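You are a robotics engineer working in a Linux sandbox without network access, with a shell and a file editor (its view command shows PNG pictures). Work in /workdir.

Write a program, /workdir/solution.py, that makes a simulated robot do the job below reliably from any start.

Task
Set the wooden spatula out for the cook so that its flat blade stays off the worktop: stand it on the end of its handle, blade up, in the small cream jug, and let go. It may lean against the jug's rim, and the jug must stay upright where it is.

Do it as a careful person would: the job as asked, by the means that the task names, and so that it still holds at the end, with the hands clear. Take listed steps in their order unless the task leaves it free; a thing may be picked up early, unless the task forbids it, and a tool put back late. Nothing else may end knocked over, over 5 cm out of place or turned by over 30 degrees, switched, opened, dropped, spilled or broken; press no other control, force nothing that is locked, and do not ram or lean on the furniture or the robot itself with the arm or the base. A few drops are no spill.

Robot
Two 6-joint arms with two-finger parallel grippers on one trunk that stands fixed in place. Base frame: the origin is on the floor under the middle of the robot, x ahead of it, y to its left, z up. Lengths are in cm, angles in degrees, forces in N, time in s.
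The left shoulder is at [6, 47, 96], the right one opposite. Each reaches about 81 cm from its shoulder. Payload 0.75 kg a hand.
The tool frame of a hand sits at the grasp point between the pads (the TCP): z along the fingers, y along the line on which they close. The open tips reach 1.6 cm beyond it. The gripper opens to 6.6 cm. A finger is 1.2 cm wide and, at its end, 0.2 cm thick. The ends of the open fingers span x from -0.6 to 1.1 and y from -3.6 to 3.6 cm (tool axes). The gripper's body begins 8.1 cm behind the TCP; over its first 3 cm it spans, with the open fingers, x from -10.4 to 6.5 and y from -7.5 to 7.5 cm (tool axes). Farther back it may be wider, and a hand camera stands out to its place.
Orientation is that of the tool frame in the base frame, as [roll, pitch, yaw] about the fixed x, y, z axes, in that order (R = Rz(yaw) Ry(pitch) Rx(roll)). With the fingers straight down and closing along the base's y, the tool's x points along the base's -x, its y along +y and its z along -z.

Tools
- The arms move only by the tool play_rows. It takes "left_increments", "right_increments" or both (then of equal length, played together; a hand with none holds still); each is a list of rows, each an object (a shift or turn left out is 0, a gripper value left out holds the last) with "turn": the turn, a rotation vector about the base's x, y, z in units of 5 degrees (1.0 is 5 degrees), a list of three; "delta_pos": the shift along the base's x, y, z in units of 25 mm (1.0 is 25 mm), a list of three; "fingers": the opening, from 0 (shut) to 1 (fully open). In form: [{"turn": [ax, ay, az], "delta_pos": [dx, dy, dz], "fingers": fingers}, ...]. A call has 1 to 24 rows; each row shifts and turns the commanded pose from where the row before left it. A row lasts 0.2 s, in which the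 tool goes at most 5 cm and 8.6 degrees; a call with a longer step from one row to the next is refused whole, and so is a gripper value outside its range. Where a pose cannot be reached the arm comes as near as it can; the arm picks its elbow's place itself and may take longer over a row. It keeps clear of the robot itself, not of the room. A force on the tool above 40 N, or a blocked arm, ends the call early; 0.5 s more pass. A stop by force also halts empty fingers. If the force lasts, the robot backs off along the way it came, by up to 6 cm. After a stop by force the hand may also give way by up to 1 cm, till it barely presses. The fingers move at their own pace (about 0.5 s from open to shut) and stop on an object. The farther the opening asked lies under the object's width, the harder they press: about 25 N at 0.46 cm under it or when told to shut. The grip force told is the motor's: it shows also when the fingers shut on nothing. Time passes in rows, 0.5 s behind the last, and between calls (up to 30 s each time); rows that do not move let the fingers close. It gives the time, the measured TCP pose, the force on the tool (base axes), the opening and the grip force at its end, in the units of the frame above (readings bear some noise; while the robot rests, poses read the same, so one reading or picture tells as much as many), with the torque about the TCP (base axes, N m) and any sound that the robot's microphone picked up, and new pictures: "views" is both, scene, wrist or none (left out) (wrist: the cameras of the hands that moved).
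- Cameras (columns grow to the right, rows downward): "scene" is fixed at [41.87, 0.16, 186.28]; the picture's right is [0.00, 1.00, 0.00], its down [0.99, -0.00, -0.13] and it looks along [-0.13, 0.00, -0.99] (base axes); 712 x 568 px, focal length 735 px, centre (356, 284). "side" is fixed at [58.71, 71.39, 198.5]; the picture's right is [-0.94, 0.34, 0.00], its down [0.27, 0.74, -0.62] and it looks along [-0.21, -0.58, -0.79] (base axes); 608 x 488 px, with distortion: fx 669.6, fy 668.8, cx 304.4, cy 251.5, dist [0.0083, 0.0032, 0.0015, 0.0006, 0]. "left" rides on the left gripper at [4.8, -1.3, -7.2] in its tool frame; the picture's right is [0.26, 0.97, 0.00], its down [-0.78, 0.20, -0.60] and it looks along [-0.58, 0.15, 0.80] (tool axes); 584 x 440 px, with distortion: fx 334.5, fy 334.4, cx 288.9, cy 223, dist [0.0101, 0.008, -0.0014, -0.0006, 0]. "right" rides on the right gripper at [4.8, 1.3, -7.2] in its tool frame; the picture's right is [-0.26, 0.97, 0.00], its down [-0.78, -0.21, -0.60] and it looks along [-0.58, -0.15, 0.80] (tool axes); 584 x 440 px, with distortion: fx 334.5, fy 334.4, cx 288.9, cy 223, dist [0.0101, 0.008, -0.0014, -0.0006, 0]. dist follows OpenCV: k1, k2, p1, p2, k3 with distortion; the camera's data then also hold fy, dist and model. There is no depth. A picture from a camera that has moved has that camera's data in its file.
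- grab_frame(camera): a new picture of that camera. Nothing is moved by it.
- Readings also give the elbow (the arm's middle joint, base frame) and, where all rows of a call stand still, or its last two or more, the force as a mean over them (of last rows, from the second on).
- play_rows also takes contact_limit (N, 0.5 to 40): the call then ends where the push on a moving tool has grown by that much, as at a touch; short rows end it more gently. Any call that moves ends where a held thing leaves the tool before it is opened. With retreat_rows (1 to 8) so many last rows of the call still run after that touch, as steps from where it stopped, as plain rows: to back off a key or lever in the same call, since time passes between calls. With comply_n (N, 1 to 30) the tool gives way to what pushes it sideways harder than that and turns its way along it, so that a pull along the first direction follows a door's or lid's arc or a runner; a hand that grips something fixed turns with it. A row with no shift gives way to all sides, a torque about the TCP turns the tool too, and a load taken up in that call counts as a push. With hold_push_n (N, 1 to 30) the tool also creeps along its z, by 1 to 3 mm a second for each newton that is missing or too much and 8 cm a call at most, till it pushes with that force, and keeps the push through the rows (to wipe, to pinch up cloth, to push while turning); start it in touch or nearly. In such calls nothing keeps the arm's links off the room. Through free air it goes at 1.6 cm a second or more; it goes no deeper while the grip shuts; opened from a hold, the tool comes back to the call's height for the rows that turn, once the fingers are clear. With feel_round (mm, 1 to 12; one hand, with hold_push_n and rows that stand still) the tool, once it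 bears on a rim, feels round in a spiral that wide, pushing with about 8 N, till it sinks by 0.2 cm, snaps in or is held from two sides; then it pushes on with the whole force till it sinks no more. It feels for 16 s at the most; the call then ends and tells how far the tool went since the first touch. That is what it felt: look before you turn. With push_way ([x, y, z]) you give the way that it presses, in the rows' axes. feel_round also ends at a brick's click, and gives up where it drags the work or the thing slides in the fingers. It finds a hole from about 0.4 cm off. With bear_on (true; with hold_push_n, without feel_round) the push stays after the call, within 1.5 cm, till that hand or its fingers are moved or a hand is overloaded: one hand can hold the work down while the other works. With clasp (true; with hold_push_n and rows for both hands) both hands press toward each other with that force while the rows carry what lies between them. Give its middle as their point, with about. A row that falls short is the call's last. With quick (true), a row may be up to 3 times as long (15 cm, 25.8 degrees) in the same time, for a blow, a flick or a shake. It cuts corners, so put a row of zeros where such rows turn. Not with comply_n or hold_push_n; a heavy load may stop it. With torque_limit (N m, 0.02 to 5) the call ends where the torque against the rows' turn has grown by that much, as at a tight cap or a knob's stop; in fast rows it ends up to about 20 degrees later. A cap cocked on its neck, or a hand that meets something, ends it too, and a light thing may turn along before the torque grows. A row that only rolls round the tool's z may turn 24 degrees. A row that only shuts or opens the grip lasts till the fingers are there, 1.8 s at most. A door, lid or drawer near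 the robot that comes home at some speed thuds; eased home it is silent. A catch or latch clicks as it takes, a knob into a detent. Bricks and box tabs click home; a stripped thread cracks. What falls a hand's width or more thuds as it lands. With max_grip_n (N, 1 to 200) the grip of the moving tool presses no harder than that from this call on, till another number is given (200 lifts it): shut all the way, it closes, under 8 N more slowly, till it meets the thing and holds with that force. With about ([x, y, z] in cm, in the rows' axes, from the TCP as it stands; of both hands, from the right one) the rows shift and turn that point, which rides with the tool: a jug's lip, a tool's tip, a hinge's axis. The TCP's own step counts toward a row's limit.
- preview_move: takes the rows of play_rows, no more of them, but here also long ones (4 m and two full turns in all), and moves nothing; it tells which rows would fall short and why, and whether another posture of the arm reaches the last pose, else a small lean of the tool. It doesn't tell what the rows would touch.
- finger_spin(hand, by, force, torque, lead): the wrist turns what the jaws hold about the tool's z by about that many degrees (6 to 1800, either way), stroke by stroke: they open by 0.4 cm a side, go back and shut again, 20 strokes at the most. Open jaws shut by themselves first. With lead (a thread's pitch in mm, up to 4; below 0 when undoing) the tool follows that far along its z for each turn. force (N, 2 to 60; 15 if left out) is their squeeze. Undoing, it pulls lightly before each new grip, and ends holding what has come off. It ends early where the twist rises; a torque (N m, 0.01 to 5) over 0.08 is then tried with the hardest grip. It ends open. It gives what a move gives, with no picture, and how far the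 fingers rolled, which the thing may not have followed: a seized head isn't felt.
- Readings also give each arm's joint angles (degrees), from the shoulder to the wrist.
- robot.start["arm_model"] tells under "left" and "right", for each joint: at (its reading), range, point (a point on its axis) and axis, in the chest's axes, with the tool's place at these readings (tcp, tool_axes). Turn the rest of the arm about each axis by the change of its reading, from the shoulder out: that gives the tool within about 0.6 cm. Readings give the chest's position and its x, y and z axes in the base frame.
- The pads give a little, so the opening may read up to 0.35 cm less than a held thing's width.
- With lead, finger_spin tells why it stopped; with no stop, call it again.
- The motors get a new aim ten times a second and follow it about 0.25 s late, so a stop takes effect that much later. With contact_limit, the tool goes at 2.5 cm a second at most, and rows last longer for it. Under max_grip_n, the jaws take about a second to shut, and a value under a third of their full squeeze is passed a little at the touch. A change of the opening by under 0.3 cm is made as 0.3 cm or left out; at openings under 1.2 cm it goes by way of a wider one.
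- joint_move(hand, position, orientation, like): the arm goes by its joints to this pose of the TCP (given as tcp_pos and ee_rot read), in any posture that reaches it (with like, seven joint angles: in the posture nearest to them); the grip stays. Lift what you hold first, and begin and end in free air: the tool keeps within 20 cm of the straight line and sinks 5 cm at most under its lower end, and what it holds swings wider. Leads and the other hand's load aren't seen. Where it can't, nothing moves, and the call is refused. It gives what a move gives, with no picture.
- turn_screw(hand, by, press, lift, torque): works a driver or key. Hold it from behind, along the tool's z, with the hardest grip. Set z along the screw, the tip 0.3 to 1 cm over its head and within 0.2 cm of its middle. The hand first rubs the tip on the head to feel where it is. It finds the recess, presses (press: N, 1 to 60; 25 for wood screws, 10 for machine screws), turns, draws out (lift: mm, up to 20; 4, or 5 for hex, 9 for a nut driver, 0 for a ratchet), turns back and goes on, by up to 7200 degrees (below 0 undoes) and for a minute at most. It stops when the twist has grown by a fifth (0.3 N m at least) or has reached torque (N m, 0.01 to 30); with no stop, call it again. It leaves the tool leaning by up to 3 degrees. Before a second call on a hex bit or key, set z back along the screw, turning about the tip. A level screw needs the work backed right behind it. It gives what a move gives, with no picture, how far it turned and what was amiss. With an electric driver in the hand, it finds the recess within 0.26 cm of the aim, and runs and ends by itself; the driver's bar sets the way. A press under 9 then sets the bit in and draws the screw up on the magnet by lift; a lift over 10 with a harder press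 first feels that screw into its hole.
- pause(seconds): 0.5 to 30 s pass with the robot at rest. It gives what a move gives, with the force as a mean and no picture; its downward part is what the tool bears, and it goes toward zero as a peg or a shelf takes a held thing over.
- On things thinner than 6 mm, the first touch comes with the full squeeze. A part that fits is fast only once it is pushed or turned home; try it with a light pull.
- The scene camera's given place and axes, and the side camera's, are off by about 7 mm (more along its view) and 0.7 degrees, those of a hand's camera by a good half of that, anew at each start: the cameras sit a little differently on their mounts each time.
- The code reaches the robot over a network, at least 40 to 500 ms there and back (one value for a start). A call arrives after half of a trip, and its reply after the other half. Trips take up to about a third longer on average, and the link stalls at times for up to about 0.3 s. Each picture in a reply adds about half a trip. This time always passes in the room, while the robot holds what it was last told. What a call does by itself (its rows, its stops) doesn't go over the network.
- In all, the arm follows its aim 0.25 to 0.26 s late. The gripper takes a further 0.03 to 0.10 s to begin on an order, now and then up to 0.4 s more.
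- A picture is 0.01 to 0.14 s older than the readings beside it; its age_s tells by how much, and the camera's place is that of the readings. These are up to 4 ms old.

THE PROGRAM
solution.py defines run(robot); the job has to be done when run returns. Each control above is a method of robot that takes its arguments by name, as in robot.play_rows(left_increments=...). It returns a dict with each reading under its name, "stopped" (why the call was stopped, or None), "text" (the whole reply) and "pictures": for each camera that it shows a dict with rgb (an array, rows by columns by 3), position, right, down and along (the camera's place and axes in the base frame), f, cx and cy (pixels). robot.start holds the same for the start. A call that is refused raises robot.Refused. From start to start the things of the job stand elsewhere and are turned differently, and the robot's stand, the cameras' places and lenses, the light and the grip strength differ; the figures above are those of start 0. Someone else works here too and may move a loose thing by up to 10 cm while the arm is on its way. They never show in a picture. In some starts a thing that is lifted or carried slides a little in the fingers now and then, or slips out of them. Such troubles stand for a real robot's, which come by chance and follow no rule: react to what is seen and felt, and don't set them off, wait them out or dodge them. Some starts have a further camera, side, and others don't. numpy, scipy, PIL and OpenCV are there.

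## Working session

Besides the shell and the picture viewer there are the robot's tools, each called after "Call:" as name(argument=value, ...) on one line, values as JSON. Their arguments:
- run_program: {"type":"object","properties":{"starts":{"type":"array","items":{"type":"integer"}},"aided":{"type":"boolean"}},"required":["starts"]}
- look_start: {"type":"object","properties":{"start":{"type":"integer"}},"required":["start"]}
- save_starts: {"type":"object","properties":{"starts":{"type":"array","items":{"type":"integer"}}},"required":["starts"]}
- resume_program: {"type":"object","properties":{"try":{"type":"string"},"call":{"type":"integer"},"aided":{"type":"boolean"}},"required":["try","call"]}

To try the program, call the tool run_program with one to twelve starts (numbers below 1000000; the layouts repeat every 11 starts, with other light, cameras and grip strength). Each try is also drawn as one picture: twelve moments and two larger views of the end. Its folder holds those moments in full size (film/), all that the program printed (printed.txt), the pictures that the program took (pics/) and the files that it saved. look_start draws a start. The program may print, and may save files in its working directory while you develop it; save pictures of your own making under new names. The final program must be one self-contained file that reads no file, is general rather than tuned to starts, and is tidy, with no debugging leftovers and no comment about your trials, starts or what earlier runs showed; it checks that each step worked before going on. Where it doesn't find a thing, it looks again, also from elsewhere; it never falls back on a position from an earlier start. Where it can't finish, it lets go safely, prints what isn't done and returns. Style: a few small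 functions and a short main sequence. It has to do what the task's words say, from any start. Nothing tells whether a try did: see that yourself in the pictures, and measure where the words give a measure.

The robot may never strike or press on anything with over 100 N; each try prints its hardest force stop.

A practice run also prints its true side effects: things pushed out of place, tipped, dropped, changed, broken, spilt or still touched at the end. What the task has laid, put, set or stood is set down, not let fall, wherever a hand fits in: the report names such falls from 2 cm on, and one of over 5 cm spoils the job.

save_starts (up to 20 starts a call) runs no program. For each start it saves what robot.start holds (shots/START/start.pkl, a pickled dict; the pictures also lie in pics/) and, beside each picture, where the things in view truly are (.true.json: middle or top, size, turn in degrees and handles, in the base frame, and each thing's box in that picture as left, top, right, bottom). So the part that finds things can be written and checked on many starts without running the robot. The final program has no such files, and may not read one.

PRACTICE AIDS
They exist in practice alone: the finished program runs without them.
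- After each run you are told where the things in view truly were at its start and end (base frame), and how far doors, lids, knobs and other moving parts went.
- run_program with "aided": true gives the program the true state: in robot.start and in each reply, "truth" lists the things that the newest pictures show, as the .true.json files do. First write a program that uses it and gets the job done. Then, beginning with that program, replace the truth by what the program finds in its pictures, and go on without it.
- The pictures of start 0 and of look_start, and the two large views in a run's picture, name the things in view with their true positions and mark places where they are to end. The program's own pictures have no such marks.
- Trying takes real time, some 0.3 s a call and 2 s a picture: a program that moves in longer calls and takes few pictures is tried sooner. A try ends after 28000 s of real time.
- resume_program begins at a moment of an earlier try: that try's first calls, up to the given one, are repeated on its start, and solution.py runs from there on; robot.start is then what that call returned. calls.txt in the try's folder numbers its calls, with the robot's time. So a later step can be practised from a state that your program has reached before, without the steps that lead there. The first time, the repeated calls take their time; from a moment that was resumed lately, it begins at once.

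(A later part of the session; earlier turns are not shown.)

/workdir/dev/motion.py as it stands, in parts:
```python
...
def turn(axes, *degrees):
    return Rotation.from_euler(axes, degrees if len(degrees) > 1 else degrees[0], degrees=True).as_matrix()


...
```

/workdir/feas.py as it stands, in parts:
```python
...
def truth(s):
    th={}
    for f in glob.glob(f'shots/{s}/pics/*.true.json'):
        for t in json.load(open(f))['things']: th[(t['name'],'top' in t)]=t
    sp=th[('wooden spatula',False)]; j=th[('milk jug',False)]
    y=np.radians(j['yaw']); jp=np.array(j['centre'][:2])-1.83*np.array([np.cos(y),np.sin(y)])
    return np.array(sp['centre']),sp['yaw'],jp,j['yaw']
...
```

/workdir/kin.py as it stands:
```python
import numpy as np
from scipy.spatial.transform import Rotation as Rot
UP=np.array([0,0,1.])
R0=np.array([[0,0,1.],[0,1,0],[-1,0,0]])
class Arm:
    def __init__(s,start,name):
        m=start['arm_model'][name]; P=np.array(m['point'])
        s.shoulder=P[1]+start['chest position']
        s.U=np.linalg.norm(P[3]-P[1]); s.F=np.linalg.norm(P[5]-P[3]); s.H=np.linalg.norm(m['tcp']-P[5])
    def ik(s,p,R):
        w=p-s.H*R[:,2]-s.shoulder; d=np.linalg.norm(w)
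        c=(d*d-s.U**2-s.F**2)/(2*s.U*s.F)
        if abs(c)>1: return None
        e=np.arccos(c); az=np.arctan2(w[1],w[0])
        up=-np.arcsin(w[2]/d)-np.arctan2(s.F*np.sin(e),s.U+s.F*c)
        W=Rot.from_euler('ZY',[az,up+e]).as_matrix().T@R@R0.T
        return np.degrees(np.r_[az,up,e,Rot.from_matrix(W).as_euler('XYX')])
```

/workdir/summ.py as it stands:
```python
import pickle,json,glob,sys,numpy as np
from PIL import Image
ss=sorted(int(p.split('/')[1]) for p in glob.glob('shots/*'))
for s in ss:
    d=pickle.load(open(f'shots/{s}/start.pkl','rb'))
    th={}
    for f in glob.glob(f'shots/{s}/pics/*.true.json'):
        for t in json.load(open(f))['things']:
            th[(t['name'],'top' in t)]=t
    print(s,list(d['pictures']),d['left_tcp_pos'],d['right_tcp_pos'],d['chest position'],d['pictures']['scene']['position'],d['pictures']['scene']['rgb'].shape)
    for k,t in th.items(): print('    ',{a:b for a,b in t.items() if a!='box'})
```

Call:
run_program(starts=[0,1,2,4], aided=true)

```text
start 0: the program ran to its end; ended at 61 s after 49 calls; force stops 0; side effects: none; picture: runs/003_start0/film.png
truly, at the start (base frame, cm): wooden spatula middle [44.4, 17.8, 92.9], turned -143.0 degrees; milk jug top [36.9, -12.2, 93.1], turned -57.0 degrees; milk jug middle [37.9, -13.7, 97.3], turned -57.0 degrees
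truly, at the end (base frame, cm): wooden spatula middle [40.4, -14.6, 106.6], turned -35.0 degrees; milk jug top [36.9, -12.2, 93.1], turned -57.0 degrees; milk jug middle [37.9, -13.7, 97.3], turned -57.0 degrees; clear clip box middle [69.0, -6.2, 96.9], turned -90.0 degrees; grey-blue bowl middle [70.0, -29.2, 96.5], turned -90.0 degrees; kitchen scale tare button middle [63.9, -58.7, 94.2], slid to -0.0 (shut 0.0, open 0.2); kitchen scale middle [72.5, -53.2, 93.2], turned -90.0 degrees
truly, parts that move: cutlery drawer slides from 0 (shut) to 420 (open) mm: 0 at the start, 0 to 0 on the way, 0 at the end; kitchen scale tare button slides from 0 (shut) to 2 (open) mm: -0 at the start, -0 to -0 on the way, -0 at the end
8] F=[-15.9, 21.5, -8.3] gap=0.97 q=[ 50  36   0  45  78  44 -74]  []
h2.5 tip [ 37.01 -12.08 104.66] tip true-read [-0.86  1.41  1.1 ] axis true-read deg [ 5.7 -1.8 -0.4] tilt 86 jug ([37.9, -13.7, 97.3], 0)
    off [ 0.11  0.09 -0.14]
  t=46.8 left p=[ 38.2  -13.   120.66] err=[ 0.36 -0.1  -0.71] rot=[ 0.7  0.5 -0.8] F=[10.1, -9.4, 7.0] gap=0.97 q=[ 50  36   0  46  80  44 -77]  []
h1.5 tip [ 37.11 -12.38 103.76] tip true-read [-0.87  1.44  1.12] axis true-read deg [ 6.  -2.1 -0.4] tilt 87 jug ([37.9, -13.7, 97.3], 0)
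    off [ 0.21 -0.21 -0.04]
  t=48.5 left p=[ 38.25 -13.21 115.14] err=[ 0.62 -0.52 -2.77] rot=[ 2.1  1.7 -0.8] F=[20.5, -22.3, 1.6] gap=0.97 q=[ 50  36   0  56  89  43 -89]  []
h-2 tip [ 36.94 -12.22  98.41] tip true-read [-0.74  1.36  1.29] axis true-read deg [ 5.9 -1.6 -0.6] tilt 85 jug ([37.9, -13.7, 97.3], 0)
    off [ 0.04 -0.06 -1.89]
  t=50.1 left p=[ 38.12 -13.06 113.29] err=[ 0.53 -0.43 -2.5 ] rot=[ 1.9  1.6 -0.7] F=[17.4, -20.0, 1.0] gap=0.97 q=[ 50  36   0  60  94  43 -95]  []
h-6 tip [ 37.08 -12.22  96.48] tip true-read [-0.49  1.28  1.21] axis true-read deg [ 5.1 -1.8 -0.5] tilt 86 jug ([37.9, -13.7, 97.3], 0)
    off [ 0.18 -0.05  0.18]
  t=51.6 left p=[ 38.01 -12.87 110.96] err=[ 0.6  -0.29 -2.15] rot=[ 1.8  1.3 -0.3] F=[14.9, -16.5, 0.9] gap=0.97 q=[  50   36    0   65   99   43 -102]  []
h-8.5 tip [ 36.84 -12.02  94.21] tip true-read [-0.7   1.34  1.27] axis true-read deg [ 6.2 -2.  -0.6] tilt 86 jug ([37.9, -13.7, 97.3], 0)
    off [-0.06  0.14  0.41]
  t=53.0 left p=[ 37.92 -12.8  110.7 ] err=[ 0.45 -0.08 -1.2 ] rot=[ 1.1  0.8 -0.4] F=[9.9, -11.1, 2.3] gap=0.97 q=[  50   35    0   66  101   43 -105]  []
h-9.3 tip [ 37.11 -12.28  93.96] tip true-read [-0.5   1.22  1.28] axis true-read deg [ 5.7 -1.7 -0.4] tilt 87 jug ([37.9, -13.7, 97.3], 0)
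    off [ 0.21 -0.11  0.96]
  t=56.4 left p=[ 37.66 -12.83 110.71] err=[ 0.19 -0.11 -1.19] rot=[ 0.9  0.8 -0.8] F=[3.1, -2.3, 0.2] gap=6.57 q=[  51   35    0   66  101   44 -105]  []
open tip [ 35.05 -10.95  93.23] tip true-read [-2.31  2.63  0.54] axis true-read deg [ 19.9 -13.1  -5.7] tilt 70 jug ([37.9, -13.7, 97.3], 0)
  t=59.4 left p=[ 38.35  -1.23 112.23] err=[ 0.37 -0.5  -1.67] rot=[ 1.2  2.  -0.7] F=[13.4, -13.2, 0.2] gap=6.57 q=[  40   19    0   90  103   55 -111]  []
back tip [ 35.05 -10.95  93.23] tip true-read [-2.62 -9.04 -0.99] axis true-read deg [ 18.6 -12.9  -5.7] tilt 70 jug ([37.9, -13.7, 97.3], 0)
end ([40.4, -14.6, 106.6], -35.0, 70) ([37.9, -13.7, 97.3], -57.0, 0)

start 1: the program ran to its end; ended at 61 s after 51 calls; force stops 0; side effects: none; picture: runs/003_start1/film.png
truly, at the start (base frame, cm): wooden spatula middle [47.5, 19.1, 92.9], turned 99.0 degrees; milk jug top [50.8, -6.3, 93.1], turned 137.0 degrees; milk jug middle [49.5, -5.1, 97.3], turned 137.0 degrees
truly, at the end (base frame, cm): wooden spatula middle [50.9, -2.1, 106.7], turned 93.0 degrees; milk jug top [50.8, -6.3, 93.1], turned 137.0 degrees; milk jug middle [49.5, -5.1, 97.3], turned 137.0 degrees; clear clip box middle [69.0, 7.1, 96.9], turned -90.0 degrees; grey-blue bowl middle [70.0, -15.9, 96.5], turned -90.0 degrees; kitchen scale tare button middle [63.9, -45.4, 94.2], slid to -0.0 (shut 0.0, open 0.2); kitchen scale middle [72.5, -39.9, 93.2], turned -90.0 degrees; front lid clip middle [82.5, 5.1, 92.9], turned to 0.0 degrees (shut 0.0, open 90.0); small baking tray middle [73.5, 38.1, 93.5], turned -88.0 degrees
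truly, parts that move: kitchen scale tare button slides from 0 (shut) to 2 (open) mm: -0 at the start, -0 to -0 on the way, -0 at the end; cutlery drawer slides from 0 (shut) to 420 (open) mm: 0 at the start, 0 to 0 on the way, 0 at the end; front lid clip turns from 0 (shut) to 90 (open) degrees: 0 at the start, 0 to 0 on the way, 0 at the end; left lid clip turns from 0 (shut) to 90 (open) degrees: 0 at the start, 0 to 0 on the way, 0 at the end; right lid clip turns from 0 (shut) to 90 (open) degrees: 0 at the start, 0 to 0 on the way, 0 at the end
 123.09] err=[ 0.1   0.04 -0.36] rot=[ 0.3  0.6 -0.7] F=[-12.1, 9.7, -3.6] gap=0.99 q=[ 36  34   0  44  74  46 -70]  []
h2.5 tip [ 50.51  -6.   105.02] tip true-read [-0.11  0.35 -0.18] axis true-read deg [ 2.6  1.  -0.2] tilt 99 jug ([49.5, -5.1, 97.3], 0)
    off [-0.27  0.    0.22]
  t=48.9 left p=[ 50.45  -3.13 122.38] err=[0.02 0.   0.16] rot=[-0.   0.1 -1. ] F=[3.3, -2.5, 6.2] gap=0.99 q=[ 36  34   0  45  76  46 -73]  []
h1.5 tip [ 50.96  -6.44 104.35] tip true-read [-0.04  0.2  -0.16] axis true-read deg [ 2.1  1.5 -0.2] tilt 99 jug ([49.5, -5.1, 97.3], 0)
    off [ 0.15 -0.3   0.55]
  t=50.3 left p=[ 50.94  -3.57 116.48] err=[ 0.58 -0.25 -1.69] rot=[ 1.   1.4 -0.8] F=[16.9, -10.0, 4.2] gap=0.99 q=[ 36  35   0  55  85  44 -85]  []
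h-2 tip [51.32 -6.57 98.62] tip true-read [0.23 0.2  0.06] axis true-read deg [ 1.8  1.5 -0.2] tilt 98 jug ([49.5, -5.1, 97.3], 0)
    off [ 0.43  0.06 -1.68]
  t=51.6 left p=[ 50.52  -4.08 114.2 ] err=[ 0.49 -0.15 -1.65] rot=[ 0.9  1.3 -0.8] F=[15.9, -11.4, 3.5] gap=0.99 q=[ 37  35   0  59  89  44 -91]  []
h-6 tip [51.02 -7.3  96.55] tip true-read [0.35 0.01 0.28] axis true-read deg [ 1.8  2.3 -0.4] tilt 99 jug ([49.5, -5.1, 97.3], 0)
    off [ 0.03 -0.12  0.25]
  t=52.9 left p=[ 50.31  -4.15 112.44] err=[ 0.25  0.   -0.66] rot=[ 0.4  0.6 -0.7] F=[9.2, -5.3, 4.3] gap=0.99 q=[ 37  35   0  63  94  44 -98]  []
h-8.5 tip [50.91 -7.68 94.8 ] tip true-read [ 0.21 -0.13  0.25] axis true-read deg [ 2.6  2.8 -0.5] tilt 99 jug ([49.5, -5.1, 97.3], 0)
    off [-0.13 -0.15  1.  ]
  t=54.2 left p=[ 50.26  -4.06 111.43] err=[0.05 0.05 0.13] rot=[-0.   0.1 -0.7] F=[3.0, -2.9, 5.0] gap=0.99 q=[  37   35    0   65   97   44 -102]  []
h-9.3 tip [51.4  -7.68 93.89] tip true-read [ 0.59 -0.1   0.32] axis true-read deg [ 1.2  2.4 -0.4] tilt 100 jug ([49.5, -5.1, 97.3], 0)
    off [ 0.33 -0.04  0.89]
  t=57.2 left p=[ 50.26  -4.08 111.04] err=[ 0.05  0.03 -0.26] rot=[ 0.2  0.3 -0.6] F=[1.8, -1.9, 3.2] gap=6.56 q=[  37   35    0   65   97   44 -102]  []
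open tip [51.39 -8.44 93.28] tip true-read [ 0.65 -0.93  0.12] axis true-read deg [-0.9 16.8 -5. ] tilt 115 jug ([49.5, -5.1, 97.3], 0)
  t=59.9 left p=[ 48.64   7.33 111.4 ] err=[ 0.52 -0.38 -1.9 ] rot=[ 0.9  2.3 -0.5] F=[18.8, -10.9, -0.4] gap=6.56 q=[  27   20    0   89  100   55 -109]  []
back tip [51.39 -8.44 93.28] tip true-read [  2.87 -12.56  -0.19] axis true-read deg [-2.8 17.5 -5.1] tilt 115 jug ([49.5, -5.1, 97.3], 0)
end ([50.9, -2.1, 106.7], 93.0, 115) ([49.5, -5.1, 97.3], 137.0, 0)

start 2: the program ran to its end; ended at 33 s after 25 calls; force stops 0; side effects: none; picture: runs/003_start2/film.png
truly, at the start (base frame, cm): wooden spatula middle [45.8, 24.6, 92.9], turned 51.0 degrees; milk jug top [39.0, -3.7, 93.1], turned 66.0 degrees; milk jug middle [39.7, -2.0, 97.3], turned 66.0 degrees; kitchen scale tare button middle [63.9, -49.3, 94.2], slid to -0.0 (shut 0.0, open 0.2)
truly, at the end (base frame, cm): wooden spatula middle [42.3, 18.6, 92.9], turned 60.0 degrees; milk jug top [39.0, -3.7, 93.1], turned 66.0 degrees; milk jug middle [39.7, -2.0, 97.3], turned 66.0 degrees; clear clip box middle [69.0, 3.2, 96.9], turned -90.0 degrees; grey-blue bowl middle [70.0, -19.8, 96.5], turned -90.0 degrees
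truly, parts that move: kitchen scale tare button slides from 0 (shut) to 2 (open) mm: -0 at the start, -0 to -0 on the way, -0 at the end; cutlery drawer slides from 0 (shut) to 420 (open) mm: 0 at the start, 0 to 0 on the way, 0 at the end; front lid clip turns from 0 (shut) to 90 (open) degrees: 0 at the start, 0 to 0 on the way, 0 at the end
park [ 28.83265762  37.90972344 115.4490345 ] [  -7. -101.   84.  -19.  104.   44.]
  t=3.1 left p=[ 29.15  38.02 115.37] err=[ 0.32  0.11 -0.08] rot=[-0.3  1.4  0.3] F=[11.5, -2.2, 8.7] gap=6.6 q=[  6 -20   0  95  19 105 -44]  []
park [ 28.90953328 -37.86941715 115.36056628] [   7. -100.   84.   19.  104.  -44.]
  t=6.4 right p=[ 29.23 -38.01 115.22] err=[ 0.32 -0.14 -0.14] rot=[-0.   0.9 -0.4] F=[10.7, 0.4, 9.9] gap=6.6 q=[  7 -21   0  95  19 104 -44]  []
survey ([45.8, 24.6, 92.9], 51.0, 0) ([39.7, -2.0, 97.3], 66.0, 0)
plan 0.6046375662662457 (18, 0, 0, (np.float64(0.6046375662662457), np.float64(-86.95307917262934), -8), -30)
  t=13.8 left p=[ 46.92  27.57 103.63] err=[-0.33  0.27  0.01] rot=[ 0.5 -0.3  0.1] F=[-11.9, 6.7, -4.3] gap=6.6 q=[26 10  0 82 -1 75 77]  []
hover ([45.8, 24.6, 92.9], 51.0, 0) ([39.7, -2.0, 97.3], 66.0, 0)
  t=15.8 left p=[47.57 27.23 97.06] err=[-0.25  0.2   0.28] rot=[ 0.1 -0.6  0.1] F=[-3.8, 1.5, 3.3] gap=6.6 q=[26 18  0 82  0 75 77]  []
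  t=17.2 left p=[47.59 27.21 96.88] err=[-0.23  0.18  0.1 ] rot=[ 0.3 -0.5  0.1] F=[-8.7, 4.4, -0.6] gap=4.0 q=[26 19  0 82  0 75 77]  []
  t=18.3 left p=[47.39 27.31 94.58] err=[-0.39  0.26  0.03] rot=[ 0.2 -0.3 -0. ] F=[-14.6, 6.2, -2.3] gap=4.0 q=[26 22  0 82  0 76 77]  []
  t=19.1 left p=[47.5  27.26 94.43] err=[-0.28  0.21  0.38] rot=[ 0.2 -0.5 -0. ] F=[-2.5, 1.1, 5.4] gap=4.0 q=[26 22  0 82  0 76 77]  []
touch 94.43 expected 93.95
  t=20.0 left p=[47.45 27.29 94.43] err=[-0.33  0.24  0.  ] rot=[ 0.2 -0.3 -0. ] F=[-14.3, 6.7, -3.1] gap=4.0 q=[26 22  0 82  0 76 77]  []
  t=21.2 left p=[47.45 27.29 94.46] err=[-0.33  0.24  0.03] rot=[ 0.4 -0.2  0. ] F=[-15.5, 8.1, -2.1] gap=0.0 q=[26 22  0 82  0 76 77]  []
shut ([42.3, 18.6, 93.1], 60.0, 14) ([39.7, -2.0, 97.3], 66.0, 0)
views (170, 22, 37, np.float64(14.365880549330694)) (260, 32, 37, np.float64(14.881492502478304)) 1.04918308936946
  t=27.0 right p=[ 13.07   0.95 113.23] err=[ 0.01 -0.01 -0.36] rot=[-1.4 -0.2  0.1] F=[3.1, -23.7, -13.9] gap=6.6 q=[ 95  25   0  48 -35 103  92]  []
  t=32.8 left p=[ 42.3    2.93 117.88] err=[-0.01  0.27 -0.48] rot=[ 0.4  1.  -0. ] F=[-13.5, 11.3, -6.6] gap=0.0 q=[ 39  15   0  67  45  56 -19]  []
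SETBACK the spatula slipped out of the fingers
after setback ([42.3, 18.6, 92.9], 60.0, 20) ([39.7, -2.0, 97.3], 66.0, 0)

start 4: the program ran to its end; ended at 49 s after 49 calls; force stops 0; side effects: none; picture: runs/003_start4/film.png
truly, at the start (base frame, cm): wooden spatula middle [38.6, 20.9, 92.9], turned -99.0 degrees; milk jug top [48.6, -15.1, 93.1], turned 123.0 degrees; milk jug middle [47.6, -13.6, 97.3], turned 123.0 degrees; clear clip box middle [64.0, 2.3, 96.9], turned -90.0 degrees; grey-blue bowl middle [65.0, -20.7, 96.5], turned -90.0 degrees
truly, at the end (base frame, cm): wooden spatula middle [46.7, -11.3, 106.6], turned 114.0 degrees; milk jug top [48.6, -15.1, 93.1], turned 123.0 degrees; milk jug middle [47.6, -13.6, 97.3], turned 123.0 degrees; clear clip box middle [64.0, 2.3, 96.9], turned -90.0 degrees; kitchen scale tare button middle [58.9, -50.2, 94.2], slid to -0.0 (shut 0.0, open 0.2); grey-blue bowl middle [65.0, -20.7, 96.5], turned -90.0 degrees; kitchen scale middle [67.5, -44.7, 93.2], turned -90.0 degrees; front lid clip middle [77.5, 0.3, 92.9], turned to 0.0 degrees (shut 0.0, open 90.0)
truly, parts that move: kitchen scale tare button slides from 0 (shut) to 2 (open) mm: -0 at the start, -0 to -0 on the way, -0 at the end; front lid clip turns from 0 (shut) to 90 (open) degrees: 0 at the start, 0 to 0 on the way, 0 at the end
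9] F=[21.7, -24.0, 1.6] gap=0.96 q=[ 46  39   0  45  90  31 -86]  []
h2.5 tip [ 48.31 -15.49 102.2 ] tip true-read [ 0.06 -2.21 -1.14] axis true-read deg [-4.4  0.5 -0.2] tilt 98 jug ([47.6, -13.6, 97.3], 0)
    off [-0.2  -0.69 -2.6 ]
  t=37.8 left p=[ 48.16  -9.74 122.32] err=[ 0.85 -0.99 -3.39] rot=[ 2.1  2.2 -1. ] F=[-3.9, 3.0, -8.4] gap=0.96 q=[ 45  38   0  43  86  31 -80]  []
h1.5 tip [ 48.61 -14.89 103.5 ] tip true-read [ 0.29 -2.35 -1.01] axis true-read deg [-4.9  0.8 -0.3] tilt 97 jug ([47.6, -13.6, 97.3], 0)
    off [ 0.06  0.04 -0.3 ]
  t=39.1 left p=[ 48.37  -9.99 119.27] err=[ 0.99 -0.72 -3.24] rot=[ 2.   1.7 -1. ] F=[23.0, -23.0, 2.1] gap=0.96 q=[ 45  39   0  48  96  32 -92]  []
h-2 tip [ 48.84 -15.18 100.42] tip true-read [ 0.17 -2.36 -1.05] axis true-read deg [-5.4  0.7 -0.4] tilt 98 jug ([47.6, -13.6, 97.3], 0)
    off [0.18 0.22 0.12]
  t=40.5 left p=[ 48.1  -10.31 116.47] err=[ 0.76 -0.28 -1.92] rot=[ 1.2  1.  -0.7] F=[15.1, -15.8, 2.2] gap=0.96 q=[  46   38    0   54  107   32 -106]  []
h-6 tip [ 48.46 -15.75  97.65] tip true-read [-0.18 -2.38 -1.06] axis true-read deg [-4.7  1.  -0.4] tilt 99 jug ([47.6, -13.6, 97.3], 0)
    off [-0.34  0.2   1.35]
  t=41.9 left p=[ 47.92 -10.39 114.76] err=[0.15 0.18 0.22] rot=[ 0.  -0.2 -0.6] F=[2.8, -3.7, 6.1] gap=0.96 q=[  46   39    0   58  116   34 -115]  []
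h-8.5 tip [ 48.64 -16.18  96.14] tip true-read [-0.18 -2.37 -0.94] axis true-read deg [-5.4  0.7 -0.6] tilt 100 jug ([47.6, -13.6, 97.3], 0)
    off [-0.25  0.11  2.34]
  t=43.2 left p=[ 48.11 -10.61 111.79] err=[0.06 0.18 0.39] rot=[-0.1 -0.4 -0.7] F=[3.8, -5.2, 6.3] gap=0.96 q=[  46   41    0   60  121   36 -122]  []
h-9.3 tip [ 48.48 -16.45  93.2 ] tip true-read [-0.59 -2.37 -0.92] axis true-read deg [-4.2  0.5 -0.4] tilt 100 jug ([47.6, -13.6, 97.3], 0)
    off [-0.45 -0.05  0.2 ]
  t=46.2 left p=[ 47.99 -10.67 111.33] err=[-0.06  0.12 -0.07] rot=[-0.   0.1 -0.8] F=[-5.2, 6.4, 2.9] gap=6.56 q=[  46   41    0   61  122   36 -122]  []
open tip [ 49.36 -17.35  93.3 ] tip true-read [ 0.55 -3.23 -0.35] axis true-read deg [-8.4 15.6 -5.4] tilt 115 jug ([47.6, -13.6, 97.3], 0)
  t=48.8 left p=[ 45.56   0.34 111.39] err=[ 0.5  -0.49 -2.01] rot=[ 1.1  1.9 -1. ] F=[15.3, -13.8, -2.5] gap=6.56 q=[  38   22    0   92  125   48 -130]  []
back tip [ 49.36 -17.35  93.3 ] tip true-read [  3.55 -14.57  -0.33] axis true-read deg [-10.2  16.6  -5.6] tilt 115 jug ([47.6, -13.6, 97.3], 0)
end ([46.7, -11.3, 106.6], 114.0, 115) ([47.6, -13.6, 97.3], 123.0, 0)
```

```bash
cd /workdir; python3 - <<'E'
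import pickle,cv2,numpy as np
L=pickle.load(open('runs/003_start2/log.pkl','rb'))
ims=[]
for tag,r in L:
    if r.get('pictures') and tag in('hover','low','shut'):
        t=[t for t in r.get('truth',[]) if t['name']=='wooden spatula']
        print(tag,r.get('t'),list(r['pictures']),t and (t[0]['centre'],t[0]['yaw'],t[0]['tilt']))
        for c,p in r['pictures'].items():
            if c!='scene':
                im=cv2.resize(p['rgb'][:,:,::-1],(480,370)).copy(); cv2.putText(im,tag+c,(5,20),0,.7,(0,255,255),2); ims.append(im)
while len(ims)%3: ims.append(ims[0]*0)
cv2.imwrite('v/t.png',np.vstack([np.hstack(ims[i:i+3]) for i in range(0,len(ims),3)]))
E
for s in 0 1 4; do grep -B6 -A3 '^touch' runs/003_start$s/printed.txt | cut -c1-150; done
```

```text
hover None ['left'] ([45.8, 24.6, 92.9], 51.0, 0)
hover None ['scene'] ([45.8, 24.6, 92.9], 51.0, 0)
hover None ['side'] ([45.8, 24.6, 92.9], 51.0, 0)
low None ['left'] ([42.1, 18.8, 92.9], 51.0, 0)
shut None ['left'] ([42.3, 18.6, 93.1], 60.0, 14)
shut None ['scene'] ([42.3, 18.6, 93.1], 60.0, 14)
shut None ['side'] ([42.3, 18.6, 93.1], 60.0, 14)
  t=18.8 left p=[41.72 16.03 97.04] err=[-0.19  0.15  0.39] rot=[0.8 1.2 0.1] F=[2.3, -0.4, 4.4] gap=4.0 q=[  41   22    0   76    0   80 -102]  []
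  t=20.0 left p=[41.57 16.14 94.7 ] err=[-0.31  0.24  0.15] rot=[0.9 1.3 0.1] F=[-11.0, 10.7, -2.2] gap=4.0 q=[  41   25    0   76    0   80 -102]  []
  t=21.0 left p=[41.66 16.1  94.53] err=[-0.22  0.2   0.48] rot=[0.9 1.2 0.1] F=[2.3, -2.2, 6.5] gap=4.0 q=[  41   26    0   76    0   80 -102]  []
  t=21.9 left p=[41.69 16.06 94.11] err=[-0.19  0.16  0.56] rot=[0.8 1.1 0.1] F=[3.7, -3.8, 6.7] gap=4.0 q=[  41   26    0   76    0   79 -102]  []
  t=22.9 left p=[41.72 16.06 93.82] err=[-0.16  0.16  0.77] rot=[0.7 1.  0.1] F=[5.2, -5.8, 11.9] gap=3.94 q=[  41   26    0   77    0   78 -102]  []
  t=23.9 left p=[41.74 16.04 93.79] err=[-0.14  0.14  1.24] rot=[0.4 0.7 0.1] F=[7.8, -8.0, 18.5] gap=3.89 q=[  41   26    0   77    0   78 -102]  []
touch 93.79 expected 93.95
  t=24.9 left p=[41.47 16.27 93.87] err=[-0.41  0.37  0.08] rot=[1.1 1.6 0.1] F=[-16.2, 13.0, -5.3] gap=4.0 q=[  41   26    0   77    0   79 -102]  []
  t=26.2 left p=[41.49 16.26 93.9 ] err=[-0.39  0.36  0.11] rot=[ 1.2  1.7 -0. ] F=[-15.0, 13.1, 0.4] gap=0.97 q=[  41   26    0   77    0   79 -102] 
shut ([43.7, 18.6, 92.9], -138.0, 6) ([37.9, -13.7, 97.3], -57.0, 0)
  t=20.7 left p=[46.76 22.65 96.82] err=[-0.25  0.28  0.18] rot=[ 1.2 -0.1  0.1] F=[-7.1, 4.5, 0.9] gap=4.01 q=[ 28  18   0  84   7  69 125]  []
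  t=21.8 left p=[46.6  22.69 94.64] err=[-0.38  0.3   0.11] rot=[ 1.1 -0.1  0. ] F=[-12.2, 7.0, -1.4] gap=4.01 q=[ 28  21   0  84   7  70 125]  []
  t=22.6 left p=[46.8  22.59 94.42] err=[-0.18  0.2   0.39] rot=[ 1.  -0.3  0.1] F=[-1.1, 1.5, 4.4] gap=4.01 q=[ 28  21   0  84   7  69 125]  []
  t=23.5 left p=[46.91 22.56 94.04] err=[-0.07  0.17  0.51] rot=[ 0.9 -0.7  0.2] F=[4.1, -2.3, 5.8] gap=4.01 q=[ 28  22   0  84   7  68 125]  []
  t=24.3 left p=[46.98 22.56 93.88] err=[0.   0.17 0.85] rot=[ 0.8 -0.8  0.3] F=[8.1, -2.5, 17.1] gap=3.91 q=[ 28  22   0  84   7  68 125]  []
  t=25.2 left p=[47.01 22.57 93.85] err=[0.03 0.18 1.32] rot=[ 0.6 -1.2  0.4] F=[6.4, -2.7, 20.8] gap=3.88 q=[ 28  21   0  85   7  67 125]  []
touch 93.85 expected 93.93404814066282
  t=26.1 left p=[46.66 22.67 93.92] err=[-0.32  0.28  0.07] rot=[ 1.  -0.2  0.1] F=[-16.0, 9.0, -2.5] gap=4.01 q=[ 28  21   0  84   8  69 125]  []
  t=27.5 left p=[46.65 22.68 93.88] err=[-0.33  0.29  0.03] rot=[1.3 0.  0.1] F=[-16.4, 9.7, -0.5] gap=0.99 q=[ 28  22   0  84   7  69 125]  []
shut ([47.4, 19.1, 92.9], 100.0, 2) ([49.5, -5.1, 97.3], 137.0, 0)
  t=14.8 left p=[37.92 18.12 97.12] err=[-0.22  0.36  0.52] rot=[-0.   1.6 -0. ] F=[-6.8, 7.3, -0.3] gap=4.0 q=[ 42  14   0  89   1  75 -58]  []
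  t=15.8 left p=[37.76 18.24 94.93] err=[-0.35  0.45  0.38] rot=[0.  1.5 0.1] F=[-11.7, 9.9, -3.4] gap=4.0 q=[ 42  17   0  89   1  76 -58]  []
  t=16.6 left p=[37.9  18.1  94.67] err=[-0.21  0.31  0.62] rot=[-0.1  1.3  0.1] F=[-0.2, 0.2, 5.3] gap=4.0 q=[ 42  17   0  89   1  75 -58]  []
  t=17.4 left p=[37.97 18.03 94.32] err=[-0.14  0.24  0.77] rot=[-0.3  1.2  0.1] F=[2.3, -2.0, 7.3] gap=4.0 q=[ 42  17   0  89   1  74 -58]  []
  t=18.2 left p=[38.03 18.02 94.11] err=[-0.08  0.23  1.06] rot=[-0.3  1.1 -0. ] F=[8.7, -7.6, 18.3] gap=4.04 q=[ 42  18   0  89   1  74 -58]  []
  t=19.0 left p=[38.05 18.02 94.11] err=[-0.06  0.23  1.56] rot=[-0.5  0.8 -0.1] F=[7.0, -5.2, 23.2] gap=4.07 q=[ 42  17   0  90   1  73 -58]  []
touch 94.11 expected 93.95
  t=20.0 left p=[37.75 18.22 94.24] err=[-0.36  0.43  0.13] rot=[ 0.2  1.7 -0. ] F=[-12.9, 11.5, -3.9] gap=4.0 q=[ 42  17   0  90   1  75 -58]  []
  t=21.2 left p=[37.74 18.18 94.35] err=[-0.37  0.39  0.24] rot=[ 0.2  2.  -0.1] F=[-14.1, 11.3, -0.6] gap=0.98 q=[ 42  18   0  89   1  75 -58]  []
shut ([38.7, 20.9, 92.9], -102.0, 2) ([47.6, -13.6, 97.3], 123.0, 0)
```

View /workdir/v/t.png

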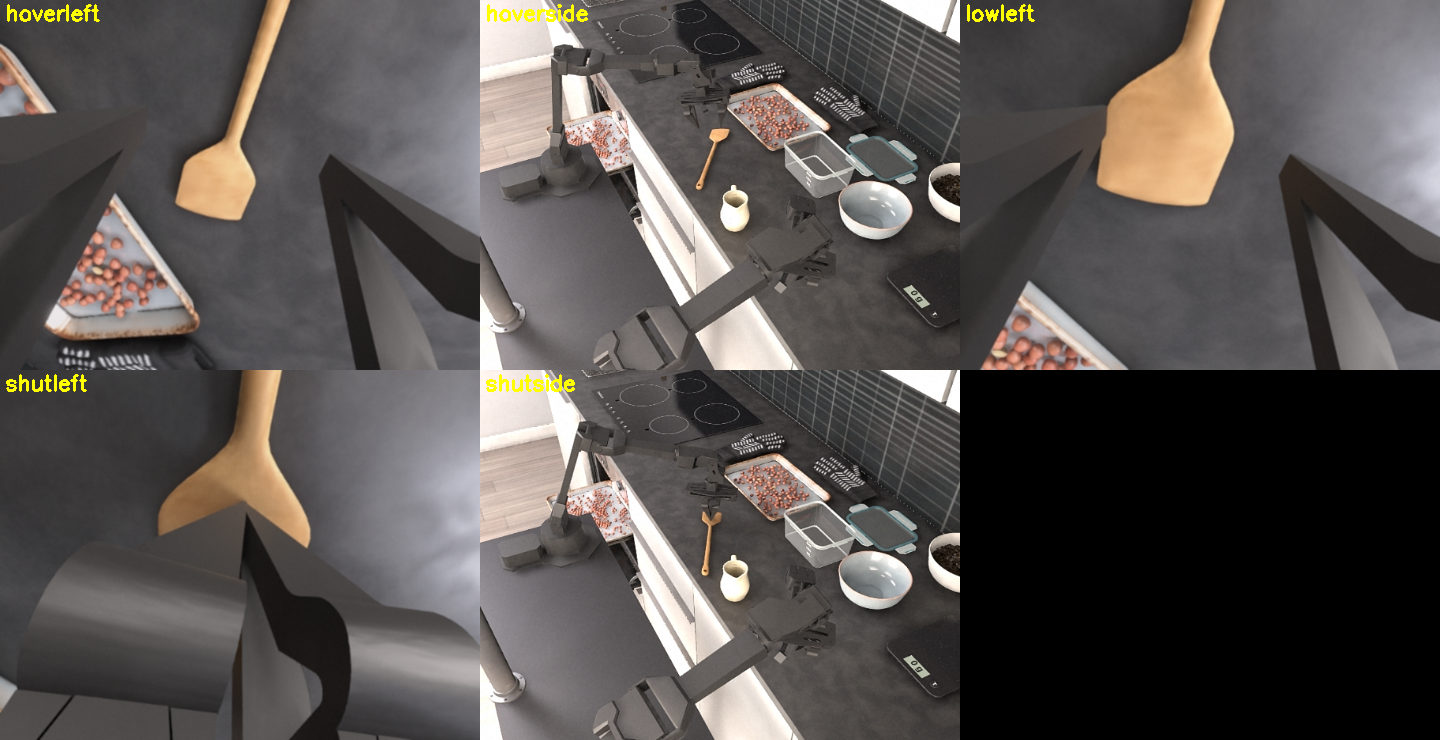

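View /workdir/runs/003_start4/film.png

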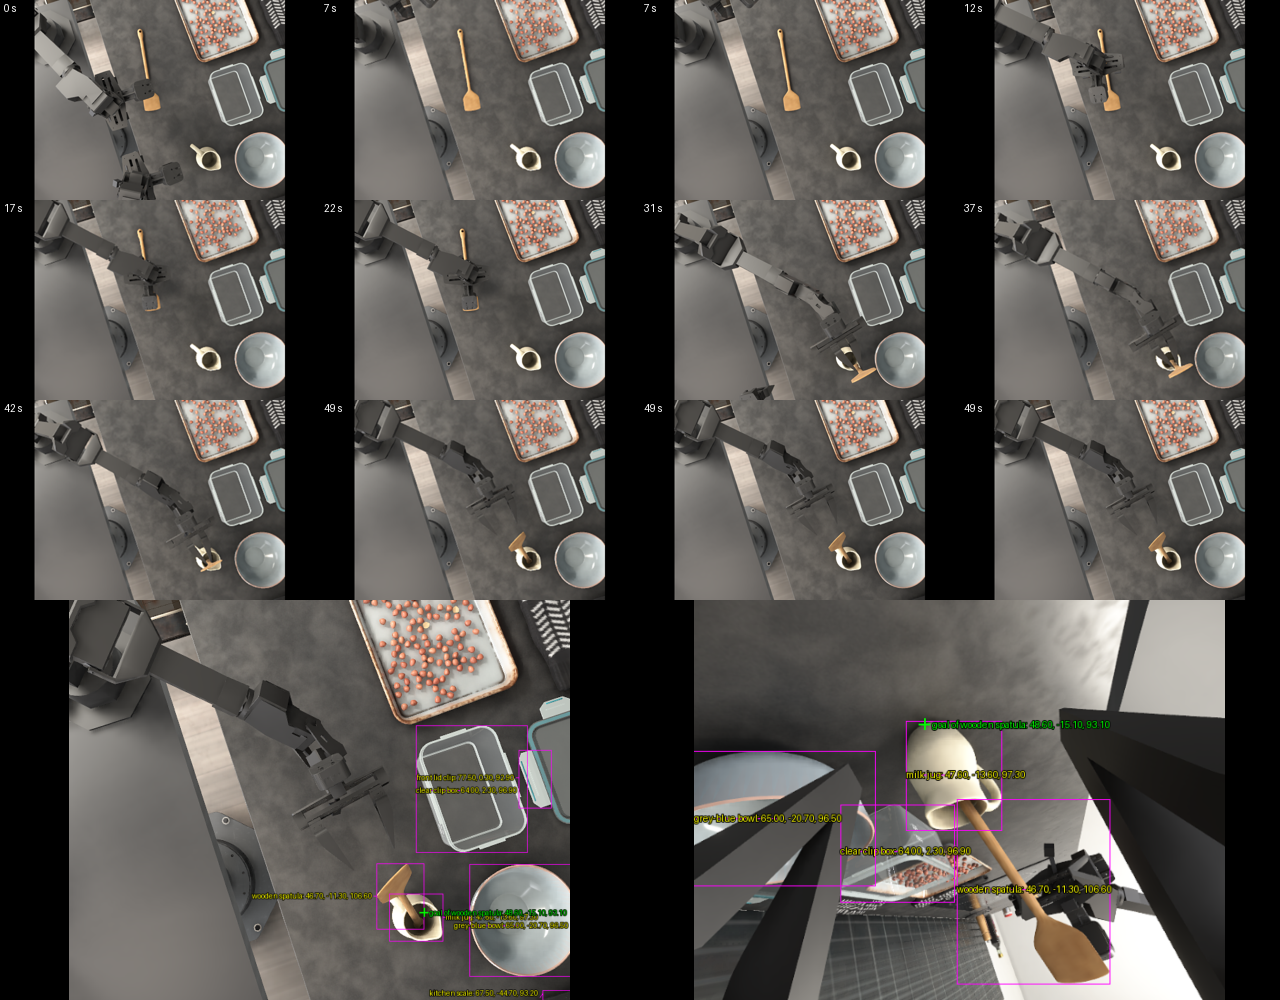

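Call:
save_starts(starts=[20,21,22,23,24,25,26,27,28,29,30,31,32,33,34,35,36,37,38,39])

```text
shots/20: start.pkl, pics/000_scene.true.json, pics/000_right.true.json, pics/000_left.true.json, pics/000_side.true.json
shots/21: start.pkl, pics/000_scene.true.json, pics/000_right.true.json, pics/000_left.true.json, pics/000_side.true.json
shots/22: start.pkl, pics/000_scene.true.json, pics/000_right.true.json, pics/000_left.true.json, pics/000_side.true.json
shots/23: start.pkl, pics/000_scene.true.json, pics/000_right.true.json, pics/000_left.true.json, pics/000_side.true.json
shots/24: start.pkl, pics/000_scene.true.json, pics/000_right.true.json, pics/000_left.true.json, pics/000_side.true.json
shots/25: start.pkl, pics/000_scene.true.json, pics/000_right.true.json, pics/000_left.true.json, pics/000_side.true.json
shots/26: start.pkl, pics/000_scene.true.json, pics/000_right.true.json, pics/000_left.true.json, pics/000_side.true.json
shots/27: start.pkl, pics/000_scene.true.json, pics/000_right.true.json, pics/000_left.true.json, pics/000_side.true.json
shots/28: start.pkl, pics/000_scene.true.json, pics/000_right.true.json, pics/000_left.true.json, pics/000_side.true.json
shots/29: start.pkl, pics/000_scene.true.json, pics/000_right.true.json, pics/000_left.true.json, pics/000_side.true.json
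shots/30: start.pkl, pics/000_scene.true.json, pics/000_right.true.json, pics/000_left.true.json, pics/000_side.true.json
shots/31: start.pkl, pics/000_scene.true.json, pics/000_right.true.json, pics/000_left.true.json, pics/000_side.true.json
shots/32: start.pkl, pics/000_scene.true.json, pics/000_right.true.json, pics/000_left.true.json, pics/000_side.true.json
shots/33: start.pkl, pics/000_scene.true.json, pics/000_right.true.json, pics/000_left.true.json, pics/000_side.true.json
shots/34: start.pkl, pics/000_scene.true.json, pics/000_right.true.json, pics/000_left.true.json, pics/000_side.true.json
shots/35: start.pkl, pics/000_scene.true.json, pics/000_right.true.json, pics/000_left.true.json, pics/000_side.true.json
shots/36: start.pkl, pics/000_scene.true.json, pics/000_right.true.json, pics/000_left.true.json, pics/000_side.true.json
shots/37: start.pkl, pics/000_scene.true.json, pics/000_right.true.json, pics/000_left.true.json, pics/000_side.true.json
shots/38: start.pkl, pics/000_scene.true.json, pics/000_right.true.json, pics/000_left.true.json, pics/000_side.true.json
shots/39: start.pkl, pics/000_scene.true.json, pics/000_right.true.json, pics/000_left.true.json, pics/000_side.true.json
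```

```bash
cd /workdir; cat > dev/vis0.py <<'E'
import numpy as np,cv2
def project(cam,P):
    c=(P-cam['position'])@np.array([cam['right'],cam['down'],cam['along']]).T
    z=np.maximum(c[...,2],1.0); x,y=c[...,0]/z,c[...,1]/z
    k1,k2,p1,p2,_=cam.get('dist',np.zeros(5)); r=x*x+y*y; g=1+k1*r+k2*r*r
    return np.stack([cam['cx']+cam['f']*(x*g+2*p1*x*y+p2*(r+2*x*x)),cam['cy']+cam.get('fy',cam['f'])*(y*g+p1*(r+2*y*y)+2*p2*x*y)],-1)
E
cat > dev/shape_sp.py <<'E'
import sys,pickle; sys.path[:0]=['/workdir','/workdir/dev']
from motion import *
from vis0 import *
from feas import truth
ims=[]
for s,c in [(1,'scene'),(3,'scene'),(3,'side'),(12,'side'),(4,'left'),(10,'scene'),(2,'scene')]:
    d=pickle.load(open(f'shots/{s}/start.pkl','rb')); cam=d['pictures'][c]
    ce,yaw,_,_=truth(s); S=turn('Z',yaw)
    u,v=np.meshgrid(np.arange(-18,18,0.025),np.arange(-4,4,0.025))
    P=ce+u[...,None]*S[:,0]+v[...,None]*S[:,1]
    m=project(cam,P).astype(np.float32)
    im=cv2.remap(cam['rgb'],m[...,0],m[...,1],cv2.INTER_CUBIC)
    w=im[...,0].astype(float)-im[...,2]
    hi=np.percentile(w,92); lo=np.median(w); g=im[...,0].astype(float); mask=((g>(np.percentile(g,92)+np.median(g))/2)&(w>lo+0.3*(hi-lo))).astype(np.uint8)
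    n,lab,st,_=cv2.connectedComponentsWithStats(mask); k=1+st[1:,4].argmax(); mask=lab==k
    cols=np.where(mask.any(0))[0]; x0=cols[0]
    W=lambda x:(np.ptp(np.where(mask[:,min(x0+int(x/0.025),cols[-1])])[0])*0.025)
    print(s,c,'len',round(len(cols)*0.025,2),'x0',round(x0*0.025-18,2),[round(float(W(x)),2) for x in (0.2,0.5,1,2,3,4,5,8,12,16,19,21,21.5,22,22.5,23,24,25,26,27,28,29)])
    ims.append(im[:,:,::-1])
cv2.imwrite('v/t.png',np.vstack(ims[:4]))
E
python3 dev/shape_sp.py; python3 summ.py | grep -v '^ ' | tail -20 | cut -c1-150
```

```text
1 scene len 29.33 x0 -15.92 [0.6, 1.1, 1.43, 1.5, 1.28, 0.85, 0.9, 0.88, 0.88, 0.78, 0.75, 0.73, 0.83, 0.98, 1.7, 2.68, 4.55, 5.25, 5.3, 5.3, 5.3, 4.5]
3 scene len 29.83 x0 -14.2 [1.18, 1.6, 1.85, 1.9, 1.6, 1.18, 1.2, 1.15, 1.15, 1.1, 1.07, 1.03, 1.07, 1.07, 1.28, 2.0, 4.0, 5.53, 5.83, 5.85, 5.9, 5.88]
3 side len 30.1 x0 -15.8 [1.07, 1.35, 1.58, 1.75, 1.6, 0.95, 0.93, 1.05, 1.28, 1.1, 1.28, 1.35, 1.28, 1.3, 1.4, 2.05, 4.38, 6.3, 6.88, 6.85, 7.25, 7.12]
12 side len 30.7 x0 -14.3 [0.85, 1.53, 1.75, 1.43, 1.35, 1.23, 1.07, 1.05, 0.75, 0.62, 0.53, 0.43, 0.45, 0.45, 0.45, 0.65, 2.65, 5.05, 5.83, 6.0, 6.05, 5.83]
4 left len 17.82 x0 -1.47 [1.1, 1.28, 1.23, 1.23, 1.23, 1.2, 1.2, 1.18, 3.2, 4.9, 0.93, 0.93, 0.93, 0.93, 0.93, 0.93, 0.93, 0.93, 0.93, 0.93, 0.93, 0.93]
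10 scene len 29.88 x0 -15.45 [1.15, 1.5, 1.65, 1.65, 1.43, 1.12, 1.12, 1.07, 1.07, 1.05, 1.0, 1.03, 1.0, 1.0, 1.18, 1.85, 3.75, 5.23, 5.5, 5.5, 5.48, 5.53]
2 scene len 30.88 x0 -13.65 [1.03, 1.5, 1.9, 1.83, 1.58, 1.15, 1.07, 1.03, 1.07, 0.93, 0.85, 0.93, 0.85, 0.78, 0.85, 1.07, 2.58, 4.45, 5.48, 5.7, 5.68, 5.7]
20 ['scene', 'right', 'left', 'side'] [30.91, 17.42, 111.75] [26.24, -12.36, 114.44] [-0.0, 0.01, 95.99] [ 39.4    8.67 185.41] (568, 712, 3)
21 ['scene', 'right', 'left', 'side'] [34.74, 69.7, 110.21] [26.93, -10.84, 111.75] [-0.0, -0.01, 95.99] [ 60.51  27.06 199.61] (568, 712, 3)
22 ['scene', 'right', 'left', 'side'] [30.6, 17.94, 111.69] [26.76, -11.2, 111.7] [-0.0, 0.01, 96.02] [ 55.48   0.85 219.82] (568, 712, 3)
23 ['scene', 'right', 'left', 'side'] [30.39, 18.14, 111.79] [27.83, -8.2, 111.73] [-0.01, -0.01, 96.0] [ 59.64  11.49 181.8 ] (568, 712, 3)
24 ['scene', 'right', 'left', 'side'] [32.82, 25.89, 111.83] [30.06, -47.04, 115.8] [0.01, 0.0, 95.99] [ 15.74   2.4  196.5 ] (568, 712, 3)
25 ['scene', 'right', 'left', 'side'] [25.75, 13.38, 114.78] [28.59, -5.1, 111.62] [0.0, -0.01, 95.99] [ 47.36  23.62 178.88] (568, 712, 3)
26 ['scene', 'right', 'left', 'side'] [25.83, 13.21, 111.72] [26.32, -12.09, 114.31] [0.0, -0.01, 96.0] [ 15.87  34.18 221.59] (568, 712, 3)
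27 ['scene', 'right', 'left', 'side'] [28.96, 75.5, 110.14] [28.48, -5.69, 111.62] [0.03, -0.02, 96.01] [ 16.87 -15.36 228.71] (568, 712, 3)
28 ['scene', 'right', 'left', 'side'] [26.91, 10.97, 111.73] [26.86, -10.94, 111.71] [0.0, 0.0, 96.0] [ 36.62  14.56 180.13] (568, 712, 3)
29 ['scene', 'right', 'left', 'side'] [33.26, 25.45, 111.83] [28.55, -5.37, 111.62] [0.0, -0.0, 95.99] [ 61.64  19.1  178.01] (568, 712, 3)
30 ['scene', 'right', 'left', 'side'] [30.41, 18.18, 111.78] [30.05, -47.01, 115.84] [0.0, -0.0, 96.0] [ 28.55  16.44 197.59] (568, 712, 3)
31 ['scene', 'right', 'left', 'side'] [26.59, 11.71, 111.74] [26.41, -11.97, 111.75] [0.01, -0.0, 95.99] [ 32.88  13.52 185.41] (568, 712, 3)
32 ['scene', 'right', 'left', 'side'] [34.71, 69.71, 110.29] [30.04, -18.76, 111.84] [-0.02, 0.01, 96.02] [ 34.52  11.03 202.03] (568, 712, 3)
33 ['scene', 'right', 'left', 'side'] [26.61, 11.6, 111.73] [27.11, -10.32, 111.68] [-0.0, -0.0, 96.0] [ 71.81 -11.53 214.03] (568, 712, 3)
34 ['scene', 'right', 'left', 'side'] [29.56, 19.47, 111.81] [27.84, -8.15, 111.7] [0.01, 0.0, 96.02] [ 53.7   11.66 183.31] (568, 712, 3)
35 ['scene', 'right', 'left', 'side'] [31.4, 27.65, 115.4] [28.09, -7.16, 111.61] [0.01, 0.02, 95.99] [ 52.84  -5.36 183.43] (568, 712, 3)
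36 ['scene', 'right', 'left', 'side'] [29.56, 19.6, 111.78] [28.17, -7.11, 111.66] [-0.01, 0.01, 96.01] [ 30.08   8.31 180.27] (568, 712, 3)
37 ['scene', 'right', 'left', 'side'] [31.27, 16.76, 111.74] [27.64, -8.61, 111.71] [-0.01, -0.02, 96.02] [ 29.02  16.71 190.13] (568, 712, 3)
38 ['scene', 'right', 'left', 'side'] [28.96, 75.49, 110.1] [28.33, -6.35, 111.61] [0.0, -0.0, 95.99] [ 65.01  33.33 199.69] (568, 712, 3)
39 ['scene', 'right', 'left', 'side'] [27.23, 10.19, 111.75] [30.11, -18.71, 111.82] [0.01, -0.01, 96.02] [ 26.93  -8.66 180.16] (568, 712, 3)
```

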